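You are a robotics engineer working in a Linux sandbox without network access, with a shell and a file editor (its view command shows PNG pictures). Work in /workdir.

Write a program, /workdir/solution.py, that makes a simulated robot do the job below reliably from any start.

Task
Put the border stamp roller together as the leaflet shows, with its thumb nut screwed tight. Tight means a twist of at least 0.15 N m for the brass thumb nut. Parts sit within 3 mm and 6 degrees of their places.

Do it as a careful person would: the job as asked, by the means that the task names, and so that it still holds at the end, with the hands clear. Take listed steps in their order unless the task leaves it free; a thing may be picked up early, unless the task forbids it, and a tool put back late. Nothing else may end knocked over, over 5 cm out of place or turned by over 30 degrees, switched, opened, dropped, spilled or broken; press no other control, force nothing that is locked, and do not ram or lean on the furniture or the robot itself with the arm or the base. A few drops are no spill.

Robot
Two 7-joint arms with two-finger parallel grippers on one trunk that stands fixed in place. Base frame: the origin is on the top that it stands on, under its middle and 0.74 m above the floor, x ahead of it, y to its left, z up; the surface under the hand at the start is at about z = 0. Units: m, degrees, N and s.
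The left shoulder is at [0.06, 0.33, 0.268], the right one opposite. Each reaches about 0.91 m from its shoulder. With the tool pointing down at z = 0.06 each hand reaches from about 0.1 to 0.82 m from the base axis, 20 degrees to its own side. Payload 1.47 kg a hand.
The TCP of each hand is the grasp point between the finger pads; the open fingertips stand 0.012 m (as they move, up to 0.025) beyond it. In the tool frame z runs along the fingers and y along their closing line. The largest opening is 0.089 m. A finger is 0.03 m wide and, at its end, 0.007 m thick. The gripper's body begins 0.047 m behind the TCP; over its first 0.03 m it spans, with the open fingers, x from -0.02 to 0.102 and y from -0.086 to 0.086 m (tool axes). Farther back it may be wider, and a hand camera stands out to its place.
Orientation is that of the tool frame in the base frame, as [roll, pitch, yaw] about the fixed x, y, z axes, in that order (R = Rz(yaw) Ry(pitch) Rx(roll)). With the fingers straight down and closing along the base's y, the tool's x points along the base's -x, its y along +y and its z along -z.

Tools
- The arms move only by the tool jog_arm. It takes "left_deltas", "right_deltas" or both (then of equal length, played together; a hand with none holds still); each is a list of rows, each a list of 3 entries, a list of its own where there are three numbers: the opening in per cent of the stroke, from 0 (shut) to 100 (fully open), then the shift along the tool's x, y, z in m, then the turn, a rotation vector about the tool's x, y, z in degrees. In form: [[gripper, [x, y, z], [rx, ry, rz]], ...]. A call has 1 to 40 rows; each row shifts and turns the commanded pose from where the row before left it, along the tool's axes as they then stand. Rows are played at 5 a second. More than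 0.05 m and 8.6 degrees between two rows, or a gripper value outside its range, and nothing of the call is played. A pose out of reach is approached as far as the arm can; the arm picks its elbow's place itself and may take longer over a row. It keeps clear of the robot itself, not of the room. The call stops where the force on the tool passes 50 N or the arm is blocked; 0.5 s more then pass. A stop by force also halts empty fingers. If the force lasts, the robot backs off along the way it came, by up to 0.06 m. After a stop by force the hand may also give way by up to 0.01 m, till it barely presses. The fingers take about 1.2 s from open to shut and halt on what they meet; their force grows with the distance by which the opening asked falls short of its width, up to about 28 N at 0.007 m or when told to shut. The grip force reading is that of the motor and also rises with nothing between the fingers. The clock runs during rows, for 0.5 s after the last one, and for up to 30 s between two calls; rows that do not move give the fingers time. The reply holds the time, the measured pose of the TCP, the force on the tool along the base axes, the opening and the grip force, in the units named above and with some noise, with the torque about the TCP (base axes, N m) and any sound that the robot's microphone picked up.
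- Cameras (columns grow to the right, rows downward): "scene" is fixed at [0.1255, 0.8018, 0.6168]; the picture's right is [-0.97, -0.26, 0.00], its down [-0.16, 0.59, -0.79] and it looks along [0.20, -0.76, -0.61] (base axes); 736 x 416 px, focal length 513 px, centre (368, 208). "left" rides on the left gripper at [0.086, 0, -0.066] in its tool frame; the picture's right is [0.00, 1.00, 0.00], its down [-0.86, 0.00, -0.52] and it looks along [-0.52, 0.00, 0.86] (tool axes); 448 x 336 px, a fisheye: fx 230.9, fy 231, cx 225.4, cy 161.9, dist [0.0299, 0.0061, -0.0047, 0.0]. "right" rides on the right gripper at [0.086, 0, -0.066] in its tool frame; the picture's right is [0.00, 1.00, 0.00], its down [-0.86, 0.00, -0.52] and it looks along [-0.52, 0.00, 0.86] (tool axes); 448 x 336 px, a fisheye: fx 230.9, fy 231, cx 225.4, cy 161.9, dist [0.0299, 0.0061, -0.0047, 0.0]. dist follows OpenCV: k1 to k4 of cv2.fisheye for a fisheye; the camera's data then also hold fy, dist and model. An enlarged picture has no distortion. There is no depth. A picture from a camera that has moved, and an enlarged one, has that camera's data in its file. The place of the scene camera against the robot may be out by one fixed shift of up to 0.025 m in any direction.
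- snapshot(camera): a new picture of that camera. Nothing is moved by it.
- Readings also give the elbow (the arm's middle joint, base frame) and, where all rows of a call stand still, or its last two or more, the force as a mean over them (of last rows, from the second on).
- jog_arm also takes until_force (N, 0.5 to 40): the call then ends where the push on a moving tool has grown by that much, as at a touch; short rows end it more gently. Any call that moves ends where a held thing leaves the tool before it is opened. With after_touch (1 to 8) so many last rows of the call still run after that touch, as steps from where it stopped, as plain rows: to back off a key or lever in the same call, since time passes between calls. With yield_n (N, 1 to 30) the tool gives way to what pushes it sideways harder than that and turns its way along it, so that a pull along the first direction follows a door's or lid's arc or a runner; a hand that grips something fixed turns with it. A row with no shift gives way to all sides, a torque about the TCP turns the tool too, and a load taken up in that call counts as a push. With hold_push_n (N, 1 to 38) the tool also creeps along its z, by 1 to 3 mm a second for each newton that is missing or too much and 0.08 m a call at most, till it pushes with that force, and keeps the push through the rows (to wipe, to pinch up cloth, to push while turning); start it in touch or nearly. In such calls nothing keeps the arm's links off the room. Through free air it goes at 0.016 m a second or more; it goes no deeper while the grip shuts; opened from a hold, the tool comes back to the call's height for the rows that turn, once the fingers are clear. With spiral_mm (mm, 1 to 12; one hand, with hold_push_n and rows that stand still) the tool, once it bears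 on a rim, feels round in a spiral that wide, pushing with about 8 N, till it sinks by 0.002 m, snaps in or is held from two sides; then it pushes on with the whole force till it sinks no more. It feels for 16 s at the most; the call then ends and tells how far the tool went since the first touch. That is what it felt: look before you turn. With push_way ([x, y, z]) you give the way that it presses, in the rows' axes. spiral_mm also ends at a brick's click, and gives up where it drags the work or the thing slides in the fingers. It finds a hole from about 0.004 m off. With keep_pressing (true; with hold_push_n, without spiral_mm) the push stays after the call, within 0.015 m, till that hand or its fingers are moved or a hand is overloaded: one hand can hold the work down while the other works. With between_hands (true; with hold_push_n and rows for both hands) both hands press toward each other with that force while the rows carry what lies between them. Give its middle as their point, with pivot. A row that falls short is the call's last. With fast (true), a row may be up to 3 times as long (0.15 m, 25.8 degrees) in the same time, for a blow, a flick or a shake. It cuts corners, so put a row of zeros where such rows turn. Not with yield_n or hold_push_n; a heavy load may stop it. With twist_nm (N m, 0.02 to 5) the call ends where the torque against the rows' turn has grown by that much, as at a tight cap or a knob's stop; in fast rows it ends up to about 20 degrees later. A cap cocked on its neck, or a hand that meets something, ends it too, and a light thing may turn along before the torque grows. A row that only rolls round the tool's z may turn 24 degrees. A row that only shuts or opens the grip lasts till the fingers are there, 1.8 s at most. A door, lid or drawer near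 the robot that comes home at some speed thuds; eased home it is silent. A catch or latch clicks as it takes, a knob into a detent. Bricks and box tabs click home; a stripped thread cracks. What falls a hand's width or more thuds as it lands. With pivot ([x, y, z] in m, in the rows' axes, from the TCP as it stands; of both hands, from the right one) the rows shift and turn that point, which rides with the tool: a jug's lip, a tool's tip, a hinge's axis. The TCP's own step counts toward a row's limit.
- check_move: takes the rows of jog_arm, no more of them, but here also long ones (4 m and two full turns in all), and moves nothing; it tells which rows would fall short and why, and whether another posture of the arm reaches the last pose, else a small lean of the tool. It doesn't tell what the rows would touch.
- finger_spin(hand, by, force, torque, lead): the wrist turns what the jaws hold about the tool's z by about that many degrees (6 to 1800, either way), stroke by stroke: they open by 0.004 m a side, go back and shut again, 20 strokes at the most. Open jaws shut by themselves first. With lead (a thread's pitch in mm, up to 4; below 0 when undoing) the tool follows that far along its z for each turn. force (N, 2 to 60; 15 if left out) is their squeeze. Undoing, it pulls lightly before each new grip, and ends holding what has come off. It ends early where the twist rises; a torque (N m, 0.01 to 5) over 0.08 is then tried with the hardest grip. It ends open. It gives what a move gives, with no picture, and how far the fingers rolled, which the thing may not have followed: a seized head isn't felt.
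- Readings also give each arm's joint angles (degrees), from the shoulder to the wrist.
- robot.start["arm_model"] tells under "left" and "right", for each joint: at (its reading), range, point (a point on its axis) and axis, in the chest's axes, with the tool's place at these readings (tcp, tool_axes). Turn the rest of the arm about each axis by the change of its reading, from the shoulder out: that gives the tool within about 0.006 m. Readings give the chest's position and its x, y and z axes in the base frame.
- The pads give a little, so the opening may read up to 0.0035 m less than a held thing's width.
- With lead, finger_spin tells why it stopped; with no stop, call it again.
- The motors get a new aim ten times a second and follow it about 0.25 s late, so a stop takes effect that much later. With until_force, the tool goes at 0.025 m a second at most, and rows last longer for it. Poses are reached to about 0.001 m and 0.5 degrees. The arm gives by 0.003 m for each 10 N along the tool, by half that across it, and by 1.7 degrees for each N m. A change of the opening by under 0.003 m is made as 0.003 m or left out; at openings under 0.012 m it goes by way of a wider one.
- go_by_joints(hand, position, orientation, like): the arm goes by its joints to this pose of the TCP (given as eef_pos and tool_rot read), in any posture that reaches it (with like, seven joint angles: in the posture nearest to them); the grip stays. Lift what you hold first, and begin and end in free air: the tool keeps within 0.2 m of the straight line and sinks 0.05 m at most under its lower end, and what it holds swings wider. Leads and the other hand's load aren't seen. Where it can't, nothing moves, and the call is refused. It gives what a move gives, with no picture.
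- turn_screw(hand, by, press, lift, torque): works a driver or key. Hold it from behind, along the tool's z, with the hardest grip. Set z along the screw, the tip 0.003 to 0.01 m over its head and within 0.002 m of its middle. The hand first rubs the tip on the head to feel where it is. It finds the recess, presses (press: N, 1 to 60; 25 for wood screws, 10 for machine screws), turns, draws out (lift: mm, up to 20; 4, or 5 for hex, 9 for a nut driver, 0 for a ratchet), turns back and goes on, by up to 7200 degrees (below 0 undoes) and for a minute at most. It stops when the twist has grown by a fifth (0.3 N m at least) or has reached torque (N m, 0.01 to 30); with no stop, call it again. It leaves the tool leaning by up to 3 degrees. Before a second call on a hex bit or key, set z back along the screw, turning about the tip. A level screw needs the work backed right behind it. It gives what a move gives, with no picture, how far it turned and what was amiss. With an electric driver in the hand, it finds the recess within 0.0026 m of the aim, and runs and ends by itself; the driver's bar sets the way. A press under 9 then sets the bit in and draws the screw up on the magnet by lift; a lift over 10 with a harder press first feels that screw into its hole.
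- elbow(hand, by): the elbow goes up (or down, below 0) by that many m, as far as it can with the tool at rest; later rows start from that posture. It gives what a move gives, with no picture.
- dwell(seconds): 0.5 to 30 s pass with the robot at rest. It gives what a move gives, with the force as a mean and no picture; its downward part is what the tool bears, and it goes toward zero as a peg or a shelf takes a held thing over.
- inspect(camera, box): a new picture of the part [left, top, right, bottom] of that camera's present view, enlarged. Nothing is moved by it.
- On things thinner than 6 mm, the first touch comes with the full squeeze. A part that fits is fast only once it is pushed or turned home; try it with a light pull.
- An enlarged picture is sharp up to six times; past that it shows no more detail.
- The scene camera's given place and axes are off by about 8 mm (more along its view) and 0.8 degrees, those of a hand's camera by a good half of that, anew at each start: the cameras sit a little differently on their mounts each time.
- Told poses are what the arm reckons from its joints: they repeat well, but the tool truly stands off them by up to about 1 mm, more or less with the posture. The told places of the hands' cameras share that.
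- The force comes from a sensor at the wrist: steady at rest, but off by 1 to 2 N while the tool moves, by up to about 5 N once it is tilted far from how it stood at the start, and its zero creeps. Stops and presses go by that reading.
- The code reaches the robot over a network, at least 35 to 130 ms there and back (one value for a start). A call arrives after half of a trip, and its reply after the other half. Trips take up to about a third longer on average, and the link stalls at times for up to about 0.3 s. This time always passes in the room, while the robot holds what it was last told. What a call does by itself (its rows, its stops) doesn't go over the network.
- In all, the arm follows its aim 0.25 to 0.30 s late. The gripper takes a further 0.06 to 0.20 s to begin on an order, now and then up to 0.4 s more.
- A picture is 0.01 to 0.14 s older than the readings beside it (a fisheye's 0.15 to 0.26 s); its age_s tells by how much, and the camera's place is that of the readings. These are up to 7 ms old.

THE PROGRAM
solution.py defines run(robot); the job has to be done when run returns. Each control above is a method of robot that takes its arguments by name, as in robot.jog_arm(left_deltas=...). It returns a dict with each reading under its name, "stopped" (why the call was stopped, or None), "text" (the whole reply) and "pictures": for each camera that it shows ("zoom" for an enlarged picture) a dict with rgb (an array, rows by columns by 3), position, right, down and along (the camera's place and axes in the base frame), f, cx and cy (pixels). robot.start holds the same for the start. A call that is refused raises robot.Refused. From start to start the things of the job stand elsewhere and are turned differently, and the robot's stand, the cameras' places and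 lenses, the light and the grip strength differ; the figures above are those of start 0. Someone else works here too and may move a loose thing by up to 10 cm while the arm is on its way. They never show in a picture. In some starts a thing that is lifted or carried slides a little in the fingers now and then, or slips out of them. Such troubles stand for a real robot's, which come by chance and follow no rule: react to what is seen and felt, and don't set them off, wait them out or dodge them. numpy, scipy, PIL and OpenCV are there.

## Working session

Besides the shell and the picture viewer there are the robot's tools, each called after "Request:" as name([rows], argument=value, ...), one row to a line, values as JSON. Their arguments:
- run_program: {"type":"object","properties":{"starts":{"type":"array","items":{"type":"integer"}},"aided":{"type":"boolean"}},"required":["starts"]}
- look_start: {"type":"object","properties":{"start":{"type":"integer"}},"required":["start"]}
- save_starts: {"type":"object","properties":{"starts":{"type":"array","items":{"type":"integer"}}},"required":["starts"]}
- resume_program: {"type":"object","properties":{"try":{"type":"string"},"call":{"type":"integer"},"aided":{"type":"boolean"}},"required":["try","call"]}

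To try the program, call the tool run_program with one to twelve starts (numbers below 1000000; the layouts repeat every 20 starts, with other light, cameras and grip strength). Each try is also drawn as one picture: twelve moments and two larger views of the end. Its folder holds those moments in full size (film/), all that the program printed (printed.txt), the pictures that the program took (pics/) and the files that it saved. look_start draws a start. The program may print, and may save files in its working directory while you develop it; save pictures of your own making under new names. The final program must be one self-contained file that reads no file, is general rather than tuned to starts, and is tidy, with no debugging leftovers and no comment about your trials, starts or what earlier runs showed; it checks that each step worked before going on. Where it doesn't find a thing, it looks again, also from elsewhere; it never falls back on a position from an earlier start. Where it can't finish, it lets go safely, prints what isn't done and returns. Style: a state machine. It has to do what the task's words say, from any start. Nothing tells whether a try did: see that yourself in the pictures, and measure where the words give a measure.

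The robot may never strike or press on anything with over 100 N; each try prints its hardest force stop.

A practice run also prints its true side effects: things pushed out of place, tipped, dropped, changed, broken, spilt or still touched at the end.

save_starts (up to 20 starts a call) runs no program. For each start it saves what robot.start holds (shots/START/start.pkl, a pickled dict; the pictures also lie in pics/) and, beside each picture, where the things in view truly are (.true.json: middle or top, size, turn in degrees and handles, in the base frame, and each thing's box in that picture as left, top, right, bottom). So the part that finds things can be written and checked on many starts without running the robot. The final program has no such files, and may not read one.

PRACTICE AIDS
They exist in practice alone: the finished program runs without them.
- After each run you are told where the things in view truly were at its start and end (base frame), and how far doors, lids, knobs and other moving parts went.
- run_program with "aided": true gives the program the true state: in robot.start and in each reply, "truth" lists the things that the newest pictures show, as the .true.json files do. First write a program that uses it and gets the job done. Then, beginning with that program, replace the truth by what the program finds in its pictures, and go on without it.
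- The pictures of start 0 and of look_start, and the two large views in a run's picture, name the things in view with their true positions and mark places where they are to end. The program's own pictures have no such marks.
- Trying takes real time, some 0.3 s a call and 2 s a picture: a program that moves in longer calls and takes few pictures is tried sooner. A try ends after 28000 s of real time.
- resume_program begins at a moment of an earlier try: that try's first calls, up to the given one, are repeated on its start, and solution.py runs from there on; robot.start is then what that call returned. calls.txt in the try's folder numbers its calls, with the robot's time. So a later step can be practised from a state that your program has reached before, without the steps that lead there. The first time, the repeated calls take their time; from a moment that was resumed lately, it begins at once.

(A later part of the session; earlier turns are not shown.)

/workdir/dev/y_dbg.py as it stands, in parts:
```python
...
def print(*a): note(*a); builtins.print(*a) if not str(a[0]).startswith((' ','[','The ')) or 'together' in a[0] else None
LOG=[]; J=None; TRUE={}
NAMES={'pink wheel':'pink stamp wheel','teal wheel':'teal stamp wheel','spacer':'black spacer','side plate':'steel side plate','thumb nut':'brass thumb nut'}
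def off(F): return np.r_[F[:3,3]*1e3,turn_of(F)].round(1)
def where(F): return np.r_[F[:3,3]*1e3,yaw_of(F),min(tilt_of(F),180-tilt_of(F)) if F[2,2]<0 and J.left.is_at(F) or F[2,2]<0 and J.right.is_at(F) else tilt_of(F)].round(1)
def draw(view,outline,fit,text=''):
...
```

```bash
cd /workdir; sed -n 900,1230p solution.py
```

```text
    def is_over_roller(self, spot):
        return gap_to_oblong(spot[:3, 3], self.handle, -0.026, 0.066, 0.026) < 0

    def fits_on_roller(self, part, plan):
        yield self.sight_plate_across_roller() if part is PLATE else self.sight_on_seat(part)
        for guess in islice(filter(self.is_over_roller, plan.candidates(part.sketch, BLOCK_TOP)), 1):
            yield self.sight_part(part, guess, (9, 9, 9))

    def find_part(self, part, plan):
        """Where a part lies flat, on the table or, if it is the next one, on the roller; else None."""
        is_next, guesses = part is PARTS[self.fitted], plan.candidates(part.sketch, 0.008)
        guesses = islice(filterfalse(self.is_vacant, guesses) if is_next else guesses, 4)
        place = first_seen((self.sight_part(part, guess, (9, 9, 9)) for guess in guesses), 0.65)
        if place is None and is_next and self.handle is not None:
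            return first_seen(self.fits_on_roller(part, plan), part.chance + 0.1)
        return place

    def likely_spots(self, part, plans):
        """Where the middle of a part that is not seen lying flat may be, best first."""
        level, eye, spots = part.width / 2 + 0.004, self.latest.view.camera[:3, 3], []
        arrivals = self.latest.arrivals(self.earlier, level, part.length)
        for spot in islice(filterfalse(self.is_vacant, arrivals), 4):
            higher = shifted(spot, (eye - spot[:3, 3]) * 0.028 / (eye[2] - level))
            spots += [spot, higher] if self.is_over_roller(higher) else [spot]
        for plan in plans:
            plan.close(self.handle, -0.016, 0.18, 0.012)
            guesses = islice(filterfalse(self.is_vacant, plan.candidates(part.sketch, 0.008)), 1)
            spots += [pose((*guess[:2, 3], 0.016)) for guess in guesses]
        return spots

    def find_fixtures(self, plan):
        """Notes the trays and the leaflet; says whether the leaflet was found."""
        fits = (match([plan.view], tray_outline, guess, (6, 6, 0.3, 0.1, 0.1, 3))
                for guess in islice(plan.candidates(TRAY_SKETCH, apart=0.17), 2))
        self.trays = max([fit.pose for fit in fits if fit.support > 0.5], self.trays, key=len)
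        foot = next(plan.candidates(LEAFLET_SKETCH, least=0.48), None)
        if foot is not None:
            self.cell.leaflet_foot = foot
        return foot is not None

    def find_roller_and(self, parts, plan):
        """Says whether the roller and the first of the parts were found."""
        plan.close_leaflet(self.cell.leaflet_foot)
        for arm in (self.cell.left, self.cell.right):
            plan.close(pose(arm.chain.points[0]), -1, 0.07, 0.07)
        if self.handle is None:
            guesses = islice(plan.candidates(HANDLE_SKETCH), 4)
            self.handle = first_seen((self.sight_roller(guess, 9) for guess in guesses), 0.33)
        for part in parts:
            if part.name not in self.loose:
                place = self.find_part(part, plan)
                if place is None:
                    continue
                self.loose[part.name] = right_side_up(part, place)
            plan.close(self.loose[part.name], -part.length / 2, part.length / 2, part.width / 2)
        return self.handle is not None and all(part.name in self.loose for part in parts[:1])

    def note_overview(self, plan):
        self.latest, self.earlier = plan, self.earlier or plan

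    def note_lift(self, part, place):
        """Keeps in mind what a part that was just taken lay on, and how the table looked."""
        del self.loose[part.name]
        self.earlier, self.vacant = self.latest, []
        if part.name in RESTS and place[2, 3] > 0.011:
            self.rests.setdefault(part.name, apply(place, RESTS[part.name][:, :3]))

    def obstacles(self, but=None):
        """Points along the upper edges of the trays' rims and rests and of the loose parts."""
        rims = [apply(tray, oblong(-89 + inset, 89 - inset, 99 - inset, 17, ANY, (36, 40))[:, :3])
                for tray in self.trays for inset in (0, 4)]
        parts = [top_edge(part, self.loose[part.name]) for part in PARTS
                 if part is not but and part.name in self.loose]
        return np.vstack([np.ones((1, 3)), *rims, *parts, *self.rests.values()])

    def roller_points(self):
        """Points along the upper edges of the roller."""
        edges = np.vstack([oblong(-16, 38, 16, 4, ANY, (10, 6)), oblong(38, 66, 11, 33, ANY, (6, 4)),
                           oblong(66, 178, 13, 28, ANY, (22, 5)), ring(5, 33, ANY, count=8),
                           ring(3, 49, ANY, count=6), ring(3, 41, ANY, x=52, count=6)])
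        parts = [top_edge(part, part.seat) for part in PARTS[:self.fitted]]
        return apply(self.handle, np.vstack([edges[:, :3], *parts]))

    def surroundings(self, part):
        return np.vstack([self.obstacles(but=part), self.roller_points()])

    def way_out(self, part):
        """The short slide that takes a loose part farthest from its neighbours."""
        end, points = (part.length - part.width) / 2, self.surroundings(part)[:, None, :2]
        spine = apply(self.loose[part.name], np.linspace((-end, 0, 0), (end, 0, 0), 7))
        return max((apply(flat((0, 0, 0), yaw), (0.022, 0, 0)) for yaw in range(0, 360, 15)),
                   key=lambda slide: sum(norm(points - (spine + share * slide)[:, :2]).min() / share
                                         for share in (0.3, 1)))

    def free_place(self, with_roller):
        """The spot of bare table that lies farthest from everything."""
        spots = np.array([(x, y, 0) for x in np.arange(0.2, 0.42, 0.01) for y in np.arange(-0.1, 0.3, 0.01)])
        points = np.vstack([self.obstacles(), self.roller_points()]) if with_roller else self.obstacles()
        gaps = [norm(spots[:, None, :2] - points[:, :2]).min(1),
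                -apply(inverse(self.cell.leaflet_foot), spots)[:, 0] - 0.03,
                norm((spots - self.cell.left.chain.points[0])[:, :2]) - 0.17,
                *(gap_to_oblong(spots, tray, -0.09, 0.09, 0.1) for tray in self.trays)]
        return spots[np.min(gaps, 0).argmax()]

    def is_near_seat(self, part):
        miss = (self.loose[part.name] - self.handle @ part.seat)[:3, 3]
        return norm(miss[:2]) < 0.005 and miss[2] < 0.006

    def work_room(self, handle, points):
        """The least margin that a place of the handle leaves for both arms' work."""
        axle, yaw = handle[:3, 3], yaw_of(handle)
        before = -apply(inverse(self.cell.leaflet_foot) @ handle, [(0, 0, 0), (0.26, 0, 0)])[:, 0]
        from_arm = norm((axle - self.cell.left.chain.points[0])[:2])
        return min(gap_to_oblong(points, handle, -0.03, 0.185, 0.04).min(), before[0] - 0.1, before[1] - 0.01,
                   axle[0] - 0.22, axle[1] - 0.04, from_arm - 0.21, (yaw + 85) * MM, (-10 - yaw) * MM)

    def best_workplace(self):
        points = self.obstacles()
        places = [flat((x, y, 0), yaw) for x in np.arange(0.23, 0.38, 0.01)
                  for y in np.arange(0.05, 0.25, 0.01) for yaw in range(-80, -10, 5)]
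        return max(places, key=lambda place: self.work_room(place, points))

    def roller_is_badly_placed(self, but):
        points = self.obstacles(but)
        best_room = self.work_room(self.best_workplace(), points)
        return self.work_room(self.handle, points) < min(0, best_room - 0.012)


# ---------------------------------------------------------------- the job

SCREW_NM = 0.22
TOUCH_N, EASE_N = 4.0, 3.0
LEANS = (0, 35, 55, 68)
MOST_VISITS, MOST_SCREWINGS, MOST_VAIN_SURVEYS = 30, 6, 4
LOOKOUTS = [hand_pose((0.27, 0.08, 0.36), 0), hand_pose((0.30, -0.10, 0.32), -15),
            hand_pose((0.36, 0.28, 0.33), 20), hand_pose((0.22, 0.12, 0.26), 0)]
RIGHT_RESTS = [[hand_pose((0.35, -0.3, 0.55), heading)] for heading in (-90, -60, -30)]


class State(Enum):
    PREPARE = auto()
    SURVEY = auto()
    SEARCH = auto()
    ARRANGE = auto()
    NUDGE = auto()
    FETCH = auto()
    FIT = auto()
    CHECK = auto()
    HOLD = auto()
    SCREW = auto()
    LEAVE = auto()
    RECOVER = auto()
    SET_DOWN = auto()
    GIVE_UP = auto()
    END = auto()


def span_of(part, place, heading):
    """How wide the part is between fingers that stand along the heading."""
    return part.width if abs(wrap(heading - yaw_of(place), 180)) < 45 else part.length


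def grip_on(part, place, heading, offset=0.0):
    """Where the hand stands to take a part that lies at the place, by an offset along the heading."""
    middle, upward = middle_of(part, place), flat((0, 0, 0), -heading)[:3, :3] @ place[:3, 2]
    span = span_of(part, place, heading)
    depth = part.height / 2 - part.tip + 0.2 * part.width * norm(upward[:2])
    if span < part.length:
        depth += offset * upward[0] / max(upward[2], 0.5)
    lean = -15 if tilt_of(place) > 140 else 0
    return hand_pose(middle - UP * depth, heading, lean) @ pose((-offset, 0, -tip_reach(span)))


def tilt_left(part, held, lean):
    """By how much a held part misses the tilts from which it falls flat, at this lean of the hand."""
    return max(0.0, tilt_of(right_side_up(part, hand_pose((0, 0, 0), 0, lean) @ held)) - 35)


def body_room(hand, points):
    """The gap between the points and the hand behind its fingers."""
    along, across, beyond = apply(inverse(hand), points).T
    return np.max([-0.045 - along, np.abs(across) - 0.09, beyond + 0.04, -0.34 - beyond], 0).min()


def finger_room(span, grip, points):
    """The gap between the points and the fingers, when these stand just open at the grip."""
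    along, across, beyond = apply(inverse(grip), points).T
    height = tip_reach(span) - beyond
    outside = span / 2 + 0.003 + np.interp(height, (0.010, 0.017), (0.008, 0.014))
    gaps = np.max([np.abs(along) - 0.016, np.abs(across) - outside, span / 2 - np.abs(across)], 0)
    return np.where(height > 0.002, gaps, 1.0).min()


def likeness(grip, other):
    """1 for the same grip, falling to 0 as the fingers stand elsewhere."""
    miss = inverse(grip) @ other
    return np.exp(-(norm(miss[:2, 3]) / 0.005) ** 2 - (wrap(yaw_of(miss), 180) / 20) ** 2)


def at_height(frame, z):
    return shifted(frame, UP * (z - frame[2, 3]))


class Job:
    """The state machine: each state's method does its step, checks it and names the next state."""

    def __init__(self, robot):
        self.cell = Cell(robot)
        self.left, self.right = self.cell.left, self.cell.right
        self.bench = Bench(self.cell)
        self.held = None  # the pose of the next part in the left hand's frame, while it is carried
        self.span = 0.0  # its width between the fingers
        self.fits_left = 0  # how often it may still be tried on its seat before it is taken anew
        self.failed_grips = []  # the grips that were tried on it and have not lifted it
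        self.spots = []  # where it is to be searched for
        self.vain_surveys, self.tight, self.visits = 0, False, Counter()

    @property
    def part(self):
        return PARTS[min(self.bench.fitted, len(PARTS) - 1)]

    def run(self):
        state = State.PREPARE
        while state is not State.END:
            self.visits[state] += 1
            if self.visits[state] > (MOST_SCREWINGS if state is State.SCREW else MOST_VISITS):
                state = State.GIVE_UP
            try:
                state = getattr(self, state.name.lower())()
            except Setback as setback:
                print(f"{state.name.capitalize()}: {setback}.")
                state = State.RECOVER

    # ------------------------------------------------------------ the steps that the states are made of

    def stand_off(self):
        """Brings the left camera straight over the roller; returns the hand's heading."""
        handle = self.bench.handle
        headings = [yaw_of(handle), yaw_of(handle) + 180]
        tops = [hand_pose((*(handle @ self.part.seat)[:2, 3], CRUISE_Z), heading) for heading in headings]
        low = self.part.seat[2, 3] + 0.025
        options = [[top @ pose((-0.07, 0, 0)), top, at_height(top, low)] for top in tops]
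        return headings[self.left.visit(options)]

    def measure_roller(self):
        fit = self.bench.sight_roller(self.bench.handle, 7)
        if fit.support < 0.45:
            self.bench.handle = None
            raise Setback("the roller is not where it was")
        self.bench.handle = fit.pose

    def place_from(self, fit):
        if fit.support < self.part.chance:
            raise Setback(f"the {self.part.name} is not where it should be")
        return fit.pose

    def measure_held(self):
        arm = self.left
        if not arm.holds(self.part.width):
            raise Setback(f"the {self.part.name} has left the fingers")
        fit = self.bench.sight_part(self.part, arm.pose @ self.held, (6, 2, 8), 10)
        self.held = inverse(arm.pose) @ self.place_from(fit)
        if tilt_of(fit.pose) > 90:
            self.fits_left = 0
            raise Setback(f"the {self.part.name} is upside down in the fingers")

    def measure_nut(self):
        self.measure_roller()
        fit = self.bench.sight_part(NUT, at_height(self.bench.handle, 0.04), (1.5, 1.5, 6), 1)
        if fit.support < NUT.chance or tilt_of(fit.pose) > 90:
            self.bench.fitted -= 1
            raise Setback("the thumb nut does not sit on its stud")
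        return fit.pose

    def descend(self, arm, goal, force=TOUCH_N):
        """Lowers open fingers round a thing; they may touch what it lies on, but nothing before that."""
        if arm.approach(goal, 0.005, until_force=force) and arm.is_at(goal, 0.004):
            arm.move(shifted(arm.pose, 0.001 * UP))
        if not arm.is_at(goal, 0.005):
            raise Setback(f"something is in the way of the {arm.side} fingers")

    def grips(self, points):
        """The headings and offsets at which the next part can be taken, its span and the fingers' room."""
        part, place, ways = self.part, self.bench.loose[self.part.name], []
        for heading in yaw_of(place) + np.arange(0, 360, 90 if part is PLATE else 15):
            span = span_of(part, place, heading)
            for offset in 0.0035 * (np.arange(-8, 9) if span < part.length else np.arange(-3, 4)):
                room = finger_room(span, grip_on(part, place, heading, offset), points)
                ways.append((heading, offset, span, room))
        return np.array(ways)

    def grip_cost(self, grip, offset, span, room):
        """Grows for fingers that are hemmed in, off the middle, aslant on the part or where they failed."""
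        part, place = self.part, self.bench.loose[self.part.name]
        return (20 * max(0, 1 - room / 0.008) ** 2 + 200 * abs(offset) + 8 * (span > part.width)
                + 40 * abs(grip[:3, 1] @ place[:3, 2])
                + min(tilt_left(part, inverse(grip) @ place, lean) for lean in LEANS)
                + 30 * sum(likeness(grip, failed) for failed in self.failed_grips))

    def hover(self):
        """Brings the open left hand over the best grip of the next part; returns that grip and its way."""
        part, bench = self.part, self.bench
        ways = self.grips(bench.surroundings(part))
        grips = [grip_on(part, bench.loose[part.name], *way[:2]) for way in ways]
        costs = np.array([self.grip_cost(grip, *way[1:]) for grip, way in zip(grips, ways)])
        best = [np.where(ways[:, 0] == heading, costs, np.inf).argmin() for heading in np.unique(ways[:, 0])]
        choice = best[self.left.visit([[at_height(grips[k], CRUISE_Z), grips[k]] for k in best], costs[best])]
        heading, offset, self.span, room = ways[choice]
        self.left.set_fingers(self.span + 0.006 + np.clip(room, 0, 0.01) / (1 + len(self.failed_grips)) ** 2)
        return grips[choice], heading, offset

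    def shut(self, arm, width, name):
        arm.set_fingers(0)
        if not arm.holds(width):
            raise Setback(f"the {arm.side} hand has no proper hold of the {name}")

    def seated_hand(self, seat):
        """Where the hand stands when the held part lies on its seat."""
        hand, part = self.left.pose, self.left.pose @ self.held
        turn = wrap(yaw_of(seat) - yaw_of(part), 180) if self.part is PLATE else 0
        if tilt_of(part) > 2:
            return flat(seat[:3, 3], yaw_of(part) + turn) @ inverse(self.held)
        upright = hand_pose((0, 0, 0), yaw_of(hand) + 180 + turn)
        return shifted(upright, seat[:3, 3] - apply(upright, self.held[:3, 3]))

    def ease_down(self, gap):
        """Twists a part that has caught to and fro about the axle under a light push."""
        angle = 8 if self.part is not PLATE else 3 if gap > 0.011 else 1
        axle = apply(inverse(self.left.pose), (*self.bench.handle[:2, 3], self.part.seat[2, 3] + gap))
        self.left.jog([((0, 0, 0), (0, 0, sign * angle)) for sign in (1, -1, -1, 1) * 5], hold_push_n=EASE_N,
```

```bash
cd /workdir; sed -n 1230,1530p solution.py
```

```text
        self.left.jog([((0, 0, 0), (0, 0, sign * angle)) for sign in (1, -1, -1, 1) * 5], hold_push_n=EASE_N,
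                      pivot=(axle if self.part is PLATE else self.held[:3, 3]).tolist())

    def let_go(self, arm):
        """Opens the fingers, having lowered what they carry until it rests on something."""
        shut = arm.opening == 0
        if shut and arm is self.left and arm.width > 0.016:
            arm.approach(at_height(arm.pose, 0.015), 0.002, until_force=TOUCH_N)
        arm.set_fingers(max(arm.width + 0.016 if shut else arm.opening, 0.036))

    def state_for_loose(self):
        part, bench = self.part, self.bench
        if bench.is_near_seat(part):
            return State.CHECK
        if self.grips(bench.roller_points())[:, 3].max() < 0 or bench.roller_is_badly_placed(but=part):
            return State.ARRANGE
        if len(self.failed_grips) > 1 and self.grips(bench.surroundings(part))[:, 3].max() < 0.003:
            return State.NUDGE
        return State.FETCH

    def state_for_held(self):
        return State.FIT if self.fits_left > 0 else State.SET_DOWN

    # ------------------------------------------------------------ the states

    def prepare(self):
        """Takes the right arm out of the way and sets up the left hand's camera."""
        self.right.visit(RIGHT_RESTS)
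        self.left.set_fingers(STROKE)
        self.left.visit([[LOOKOUTS[self.visits[State.RECOVER] % len(LOOKOUTS)]]])
        self.left.camera.calibrate()
        return State.SURVEY

    def survey(self):
        """Finds the roller and the next part, from one lookout after another."""
        bench, wanted, plans, leaflet_seen = self.bench, (), [], False
        bench.handle, last_place = None, bench.loose.get(self.part.name)
        if self.held is None:
            bench.loose, wanted = {}, PARTS[bench.fitted:]
            self.left.set_fingers(STROKE)
        for lookout in LOOKOUTS:
            self.left.visit([[lookout]])
            plans.append(Plan(self.left.camera.wide()))
            bench.note_overview(plans[0])
            leaflet_seen = leaflet_seen or bench.find_fixtures(plans[-1])
            if leaflet_seen and bench.find_roller_and(wanted, plans[-1]):
                break
        else:
            missing = "leaflet" if not leaflet_seen else "handle" if bench.handle is None else self.part.name
            print(f"The {missing} is not in plain sight.")
            self.vain_surveys += 1
            if self.vain_surveys > MOST_VAIN_SURVEYS:
                return State.GIVE_UP
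            if bench.handle is None:
                return State.SURVEY
            self.spots = [] if last_place is None else [pose(middle_of(self.part, last_place))]
            self.spots += bench.likely_spots(self.part, plans)
            bench.vacant = []
            return State.SEARCH
        if self.held is not None:
            return self.state_for_held()
        if wanted:
            return self.state_for_loose()
        return State.ARRANGE if bench.roller_is_badly_placed(but=None) else State.HOLD

    def search(self):
        """Takes a close look from two sides at each spot where the next part may have come to rest."""
        arm, part, bench = self.left, self.part, self.bench
        arm.set_fingers(STROKE)
        for spot in filterfalse(bench.is_vacant, self.spots):
            bench.vacant.append(spot)
            views = []
            for side in (0, 90):
                arm.visit([[hand_pose((*spot[:2, 3], 0.1), side + turn)] for turn in (-15, 15, 165, 195)])
                box = box_round(shifted(spot, -UP * (part.width / 2 + 0.004)), part.length / 2 + 0.014,
                                part.width + 0.012)
                views.append(arm.camera.zoom(box).coarse(spot))
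            fit = match_tumbled(views, part, spot)
            if fit.support > part.chance + 0.06:
                bench.loose[part.name], self.vain_surveys = right_side_up(part, fit.pose), 0
                bench.vacant.pop()
                return self.state_for_loose()
        return State.SURVEY

    def arrange(self):
        """Carries the handle by its block to where both arms can work on it."""
        arm, bench, target = self.left, self.bench, self.bench.best_workplace()
        turning_place = bench.free_place(with_roller=False)

        def way(side, spin):
            turn = wrap(yaw_of(target) - yaw_of(bench.handle) - spin) + spin
            turning = [flat(turning_place, yaw_of(bench.handle) + turn * k / 6) @ pose((-HANDLE_MIDDLE, 0, 0))
                       for k in range(7)]
            hands = [place @ hand_pose((PIN_X, 0, 0.032), side) for place in (bench.handle, *turning, target)]
            lifted = [at_height(hand, 0.064) for hand in hands]
            return [at_height(hands[0], CRUISE_Z), hands[0], *lifted, hands[-1]]

        choices = [(side, spin) for side in (0, 180) for spin in (-110, 110)]
        choice = choices[arm.visit([way(*choice) for choice in choices])]
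        arm.set_fingers(BLOCK_WIDTH + 0.02)
        self.measure_roller()
        above, grip, *carry, down = way(*choice)
        arm.move(above)
        self.descend(arm, grip)
        self.shut(arm, BLOCK_WIDTH, "handle")
        for waypoint in carry:
            arm.move(waypoint, 0.012)
        arm.approach(shifted(down, -0.002 * UP), 0.003, until_force=TOUCH_N)
        arm.set_fingers(BLOCK_WIDTH + 0.02)
        arm.rise()
        return State.SURVEY

    def nudge(self):
        """Slides the next part out of a place that is too tight for the fingers, with their tips on it."""
        arm, part, bench = self.left, self.part, self.bench
        place, slide, points = bench.loose[part.name], bench.way_out(part), bench.surroundings(part)
        top = middle_of(part, place) + UP * part.height / 2
        points = points[points[:, 2] > top[2] - 0.002]
        hands = [hand_pose(top + UP * tip_reach(0) + share * part.width * slide / norm(slide), heading)
                 for heading in range(0, 360, 30) for share in (0, 0.2, 0.4)]
        costs = [2 * norm(hand[:2, 3] - top[:2]) / part.width
                 + max(0, 0.004 - gap_to_oblong(points, hand, -0.015, 0.015, 0.008).min()) / MM * 4
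                 for hand in hands]
        hand = hands[arm.visit([[at_height(hand, CRUISE_Z), hand] for hand in hands], costs)]
        self.failed_grips = []
        seen = self.place_from(bench.sight_part(part, place, (8, 8, 6)))
        hand = shifted(hand, middle_of(part, seen) - middle_of(part, place))
        arm.set_fingers(0)
        arm.move(at_height(hand, CRUISE_Z))
        if arm.approach(shifted(hand, -0.004 * UP), 0.005, until_force=EASE_N):
            arm.approach(shifted(arm.pose, slide), 0.002, hold_push_n=EASE_N)
        arm.rise()
        return State.SURVEY

    def fetch(self):
        """Measures the next part from close by and lifts it."""
        arm, part, bench = self.left, self.part, self.bench
        place = bench.loose[part.name]
        planned, heading, offset = self.hover()
        fit = bench.sight_part(part, place, (8, 8, 6))
        if fit.support < part.chance + 0.06:
            print(f"The {part.name} does not show where it was seen.")
            self.failed_grips.append(planned)
            self.spots = [pose(middle_of(part, place))]
            return State.SEARCH
        miss, place = inverse(place) @ fit.pose, fit.pose
        if norm(miss[:3, 3]) > 0.008 or tilt_of(miss) > 8:
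            bench.loose[part.name] = right_side_up(part, place)
            return State.FETCH
        self.failed_grips.append(planned)
        heading += wrap(yaw_of(place) - heading, 90) if part is PLATE else 0
        grip = grip_on(part, place, heading, offset)
        arm.move(at_height(grip, CRUISE_Z))
        self.descend(arm, grip)
        self.shut(arm, self.span, part.name)
        self.held = inverse(arm.pose) @ place @ pose(turn=UP * (heading - yaw_of(place)))
        self.fits_left = 2 if tilt_of(place) < 8 and self.span == part.width else 0
        self.failed_grips, self.vain_surveys = [], 0
        bench.note_lift(part, place)
        arm.move(shifted(grip, 0.012 * UP), 0.004)
        arm.rise()
        return self.state_for_held()

    def fit(self):
        """Lowers the held part onto the axle or stud and lets go once it is down."""
        arm, part = self.left, self.part
        heading = self.stand_off()
        self.measure_roller()
        seat = self.bench.handle @ part.seat
        arm.move(hand_pose((*seat[:2, 3], CRUISE_Z), heading))
        self.fits_left -= 1
        self.measure_held()
        goal = self.seated_hand(seat)
        arm.move(shifted(goal, UP * (STUD_TOP + 0.003 - seat[2, 3])), 0.005)
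        arm.approach(shifted(goal, -0.001 * UP), 0.001, until_force=TOUCH_N)
        gaps = [np.inf, (arm.pose - goal)[2, 3]]
        while arm.holds(part.width) and 0.0025 < gaps[-1] < gaps[-2] - 0.001:
            self.ease_down(gaps[-1])
            gaps.append((arm.pose - goal)[2, 3])
        if arm.holds(part.width) and gaps[-1] > 0.0025:
            self.measure_held()
            if (arm.pose @ self.held - seat)[2, 3] > 0.003:
                raise Setback(f"the {part.name} does not go down")
        arm.set_fingers(part.width + 0.014)
        self.held = None
        arm.rise()
        return State.CHECK

    def check(self):
        """Looks whether the part that was let go lies on its seat."""
        bench, part = self.bench, self.part
        self.stand_off()
        place = self.place_from(bench.sight_on_seat(part))
        bench.fitted += 1
        fit = bench.sight_roller(bench.handle, 5)
        miss = inverse(fit.pose @ part.seat) @ place
        if fit.support < 0.45 or norm(miss[:2, 3]) > 0.002 or miss[2, 3] > 0.0035 or tilt_of(miss) > 4:
            bench.fitted -= 1
            bench.loose[part.name] = place
            return State.FETCH
        bench.handle = fit.pose
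        print(f"The {part.name} is on.")
        return State.HOLD if part is NUT else State.SURVEY

    def hold(self):
        """The right hand takes the end of the grip, leaning away from the left one over the nut."""
        arm, handle, grip = self.right, self.bench.handle, hand_pose((0.15, 0, 0.028), 180, -20)
        self.left.set_fingers(NUT.width + 0.014)
        self.left.visit([[handle @ hand_pose(UP * z, side) for z in (CRUISE_Z + 0.01, 0.064)]
                         for side in (0, 180)], [0, 3])
        self.measure_roller()
        arm.set_fingers(GRIP_WIDTH + 0.024)
        arm.visit([[shifted(self.bench.handle @ grip, UP * z) for z in (0.06, 0)]])
        self.measure_roller()
        self.descend(arm, self.bench.handle @ grip, TOUCH_N + 2)
        self.shut(arm, GRIP_WIDTH, "grip")
        return State.SCREW

    def screw(self):
        """Spins the nut down the stud and proves the twist that it then bears."""
        arm = self.left
        grip = grip_on(NUT, self.measure_nut(), yaw_of(arm.pose) + 180)
        arm.move(at_height(grip, CRUISE_Z))
        self.descend(arm, grip)
        for _ in range(5):
            reply = self.cell.call("finger_spin", hand="left", by=900, lead=THREAD_PITCH_MM, torque=SCREW_NM)
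            if reply["stopped"]:
                break
        self.shut(arm, NUT.width, NUT.name)
        stopped = arm.jog([((0, 0, 0), (0, 0, 1))] * 10, twist_nm=SCREW_NM) or ""
        arm.set_fingers(NUT.width + 0.014)
        arm.rise(CRUISE_Z + 0.01)
        if "torque" not in stopped:
            raise Setback("the thumb nut does not bear the twist")
        if self.measure_nut()[2, 3] > NUT_HOME + 0.002:
            raise Setback("the thumb nut is not down on the plate")
        self.tight = True
        return State.LEAVE

    def leave(self):
        """Takes both hands clear of the finished roller."""
        self.right.set_fingers(GRIP_WIDTH + 0.024)
        self.right.rise(0.15)
        self.left.rise(0.2)
        print("The roller is together and its thumb nut is tight.")
        return State.END

    def recover(self):
        """Frees both hands, save from a part that is still held, so that the job can be taken up again."""
        self.cell.call("dwell", seconds=1.0)
        if not self.left.holds(self.span):
            self.held = None
        if self.held is None:
            self.let_go(self.left)
        self.left.rise()
        if not any(self.right.is_at(rest) for rest, in RIGHT_RESTS):
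            self.let_go(self.right)
            self.right.rise()
            self.right.visit(RIGHT_RESTS)
        if self.tight:
            return State.LEAVE
        if self.held is not None and self.bench.handle is not None:
            return self.state_for_held()
        return State.SURVEY if self.left.camera.calibrated else State.PREPARE

    def set_down(self):
        """Lays the held part on the bare table, as upright as the hand can lean, to be taken anew."""
        part, bench = self.part, self.bench
        spot = bench.free_place(with_roller=True) + 0.02 * UP
        points = bench.surroundings(part)
        ways = [(hand_pose(spot, heading, lean), lean) for heading in range(0, 360, 30) for lean in LEANS]
        ways = [(hand, lean) for hand, lean in ways if lean == 0 or body_room(hand, points) > -0.015]
        costs = [3 * tilt_left(part, self.held, lean) + 0.05 * lean - min(0, body_room(hand, points) / MM)
                 for hand, lean in ways]
        self.left.visit([[at_height(hand, CRUISE_Z), hand] for hand, _ in ways], costs)
        self.let_go(self.left)
        self.held = None
        self.left.rise()
        return State.SURVEY

    def give_up(self):
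        """Lays down what is held, takes the hands clear and tells what is left to do."""
        steps = [self.set_down] if self.held is not None and self.bench.handle is not None else []
        for arm in (self.left, self.right):
            steps += [partial(self.let_go, arm), partial(arm.rise, 0.15)]
        for step in steps:
            try:
                step()
            except Setback as setback:
                print(f"Letting go: {setback}.")
        undone = [f"the {part.name} is not on" for part in PARTS[self.bench.fitted:]]
        print("Not done: " + ", ".join(undone + ["the thumb nut is not tight"]) + ".")
        return State.END


def run(robot):
    Job(robot).run()
```

```bash
cd /workdir; rm -rf __pycache__; for d in runs/038_start* runs/039_start*; do echo "== $d"; grep -v " is on\.$" $d/printed.txt | cut -c1-170; done; md5sum solution.py; grep -nE "truth|open\(|pickle|imread|imwrite|\.save" solution.py; python3 -B -c "import ast;ast.parse(open('solution.py').read());print('ok')"
```

```text
== runs/038_start1000
Arrange: the roller is not where it was.
The roller is together and its thumb nut is tight.
== runs/038_start1001
The roller is together and its thumb nut is tight.
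== runs/038_start1002
The roller is together and its thumb nut is tight.
== runs/038_start1003
The roller is together and its thumb nut is tight.
== runs/038_start1004
The pink wheel does not show where it was seen.
Fetch: the left hand did not arrive: stopped in row 6 (left hand): the held thing left the tool; the commanded pose is now the measured one.
Fit: the spacer does not go down.
Fit: the spacer does not go down.
The roller is together and its thumb nut is tight.
== runs/038_start1005
The roller is together and its thumb nut is tight.
== runs/038_start1006
The teal wheel does not show where it was seen.
The roller is together and its thumb nut is tight.
== runs/038_start1007
Fetch: the left hand has no proper hold of the teal wheel.
The roller is together and its thumb nut is tight.
== runs/038_start1008
Arrange: the left hand did not arrive: stopped in row 4 (left hand): the held thing left the tool; the commanded pose is now the measured one.
Fit: stopped (left hand): the held thing left the tool; the commanded pose is now the measured one.
The roller is together and its thumb nut is tight.
== runs/038_start1009
Fetch: the left hand has no proper hold of the teal wheel.
The roller is together and its thumb nut is tight.
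== runs/039_start1010
Arrange: the roller is not where it was.
Fit: stopped (left hand): the held thing left the tool; the commanded pose is now the measured one.
Fetch: the left hand has no proper hold of the side plate.
The roller is together and its thumb nut is tight.
== runs/039_start1011
Fit: the spacer does not go down.
Fit: the spacer does not go down.
The roller is together and its thumb nut is tight.
== runs/039_start1012
The roller is together and its thumb nut is tight.
== runs/039_start1013
Fetch: the left hand has no proper hold of the teal wheel.
The roller is together and its thumb nut is tight.
== runs/039_start1014
Fit: stopped (left hand): the held thing left the tool; the commanded pose is now the measured one.
The roller is together and its thumb nut is tight.
== runs/039_start1015
Fit: stopped (left hand): the held thing left the tool; the commanded pose is now the measured one.
Set_down: go_by_joints was refused: it found no way there; nothing moved.
The roller is together and its thumb nut is tight.
== runs/039_start1016
The roller is together and its thumb nut is tight.
== runs/039_start1017
Fetch: something is in the way of the left fingers.
The roller is together and its thumb nut is tight.
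== runs/039_start1018
The roller is together and its thumb nut is tight.
== runs/039_start1019
The roller is together and its thumb nut is tight.
29deeee002d275046b31d3c0d4a645bc  solution.py
ok
```

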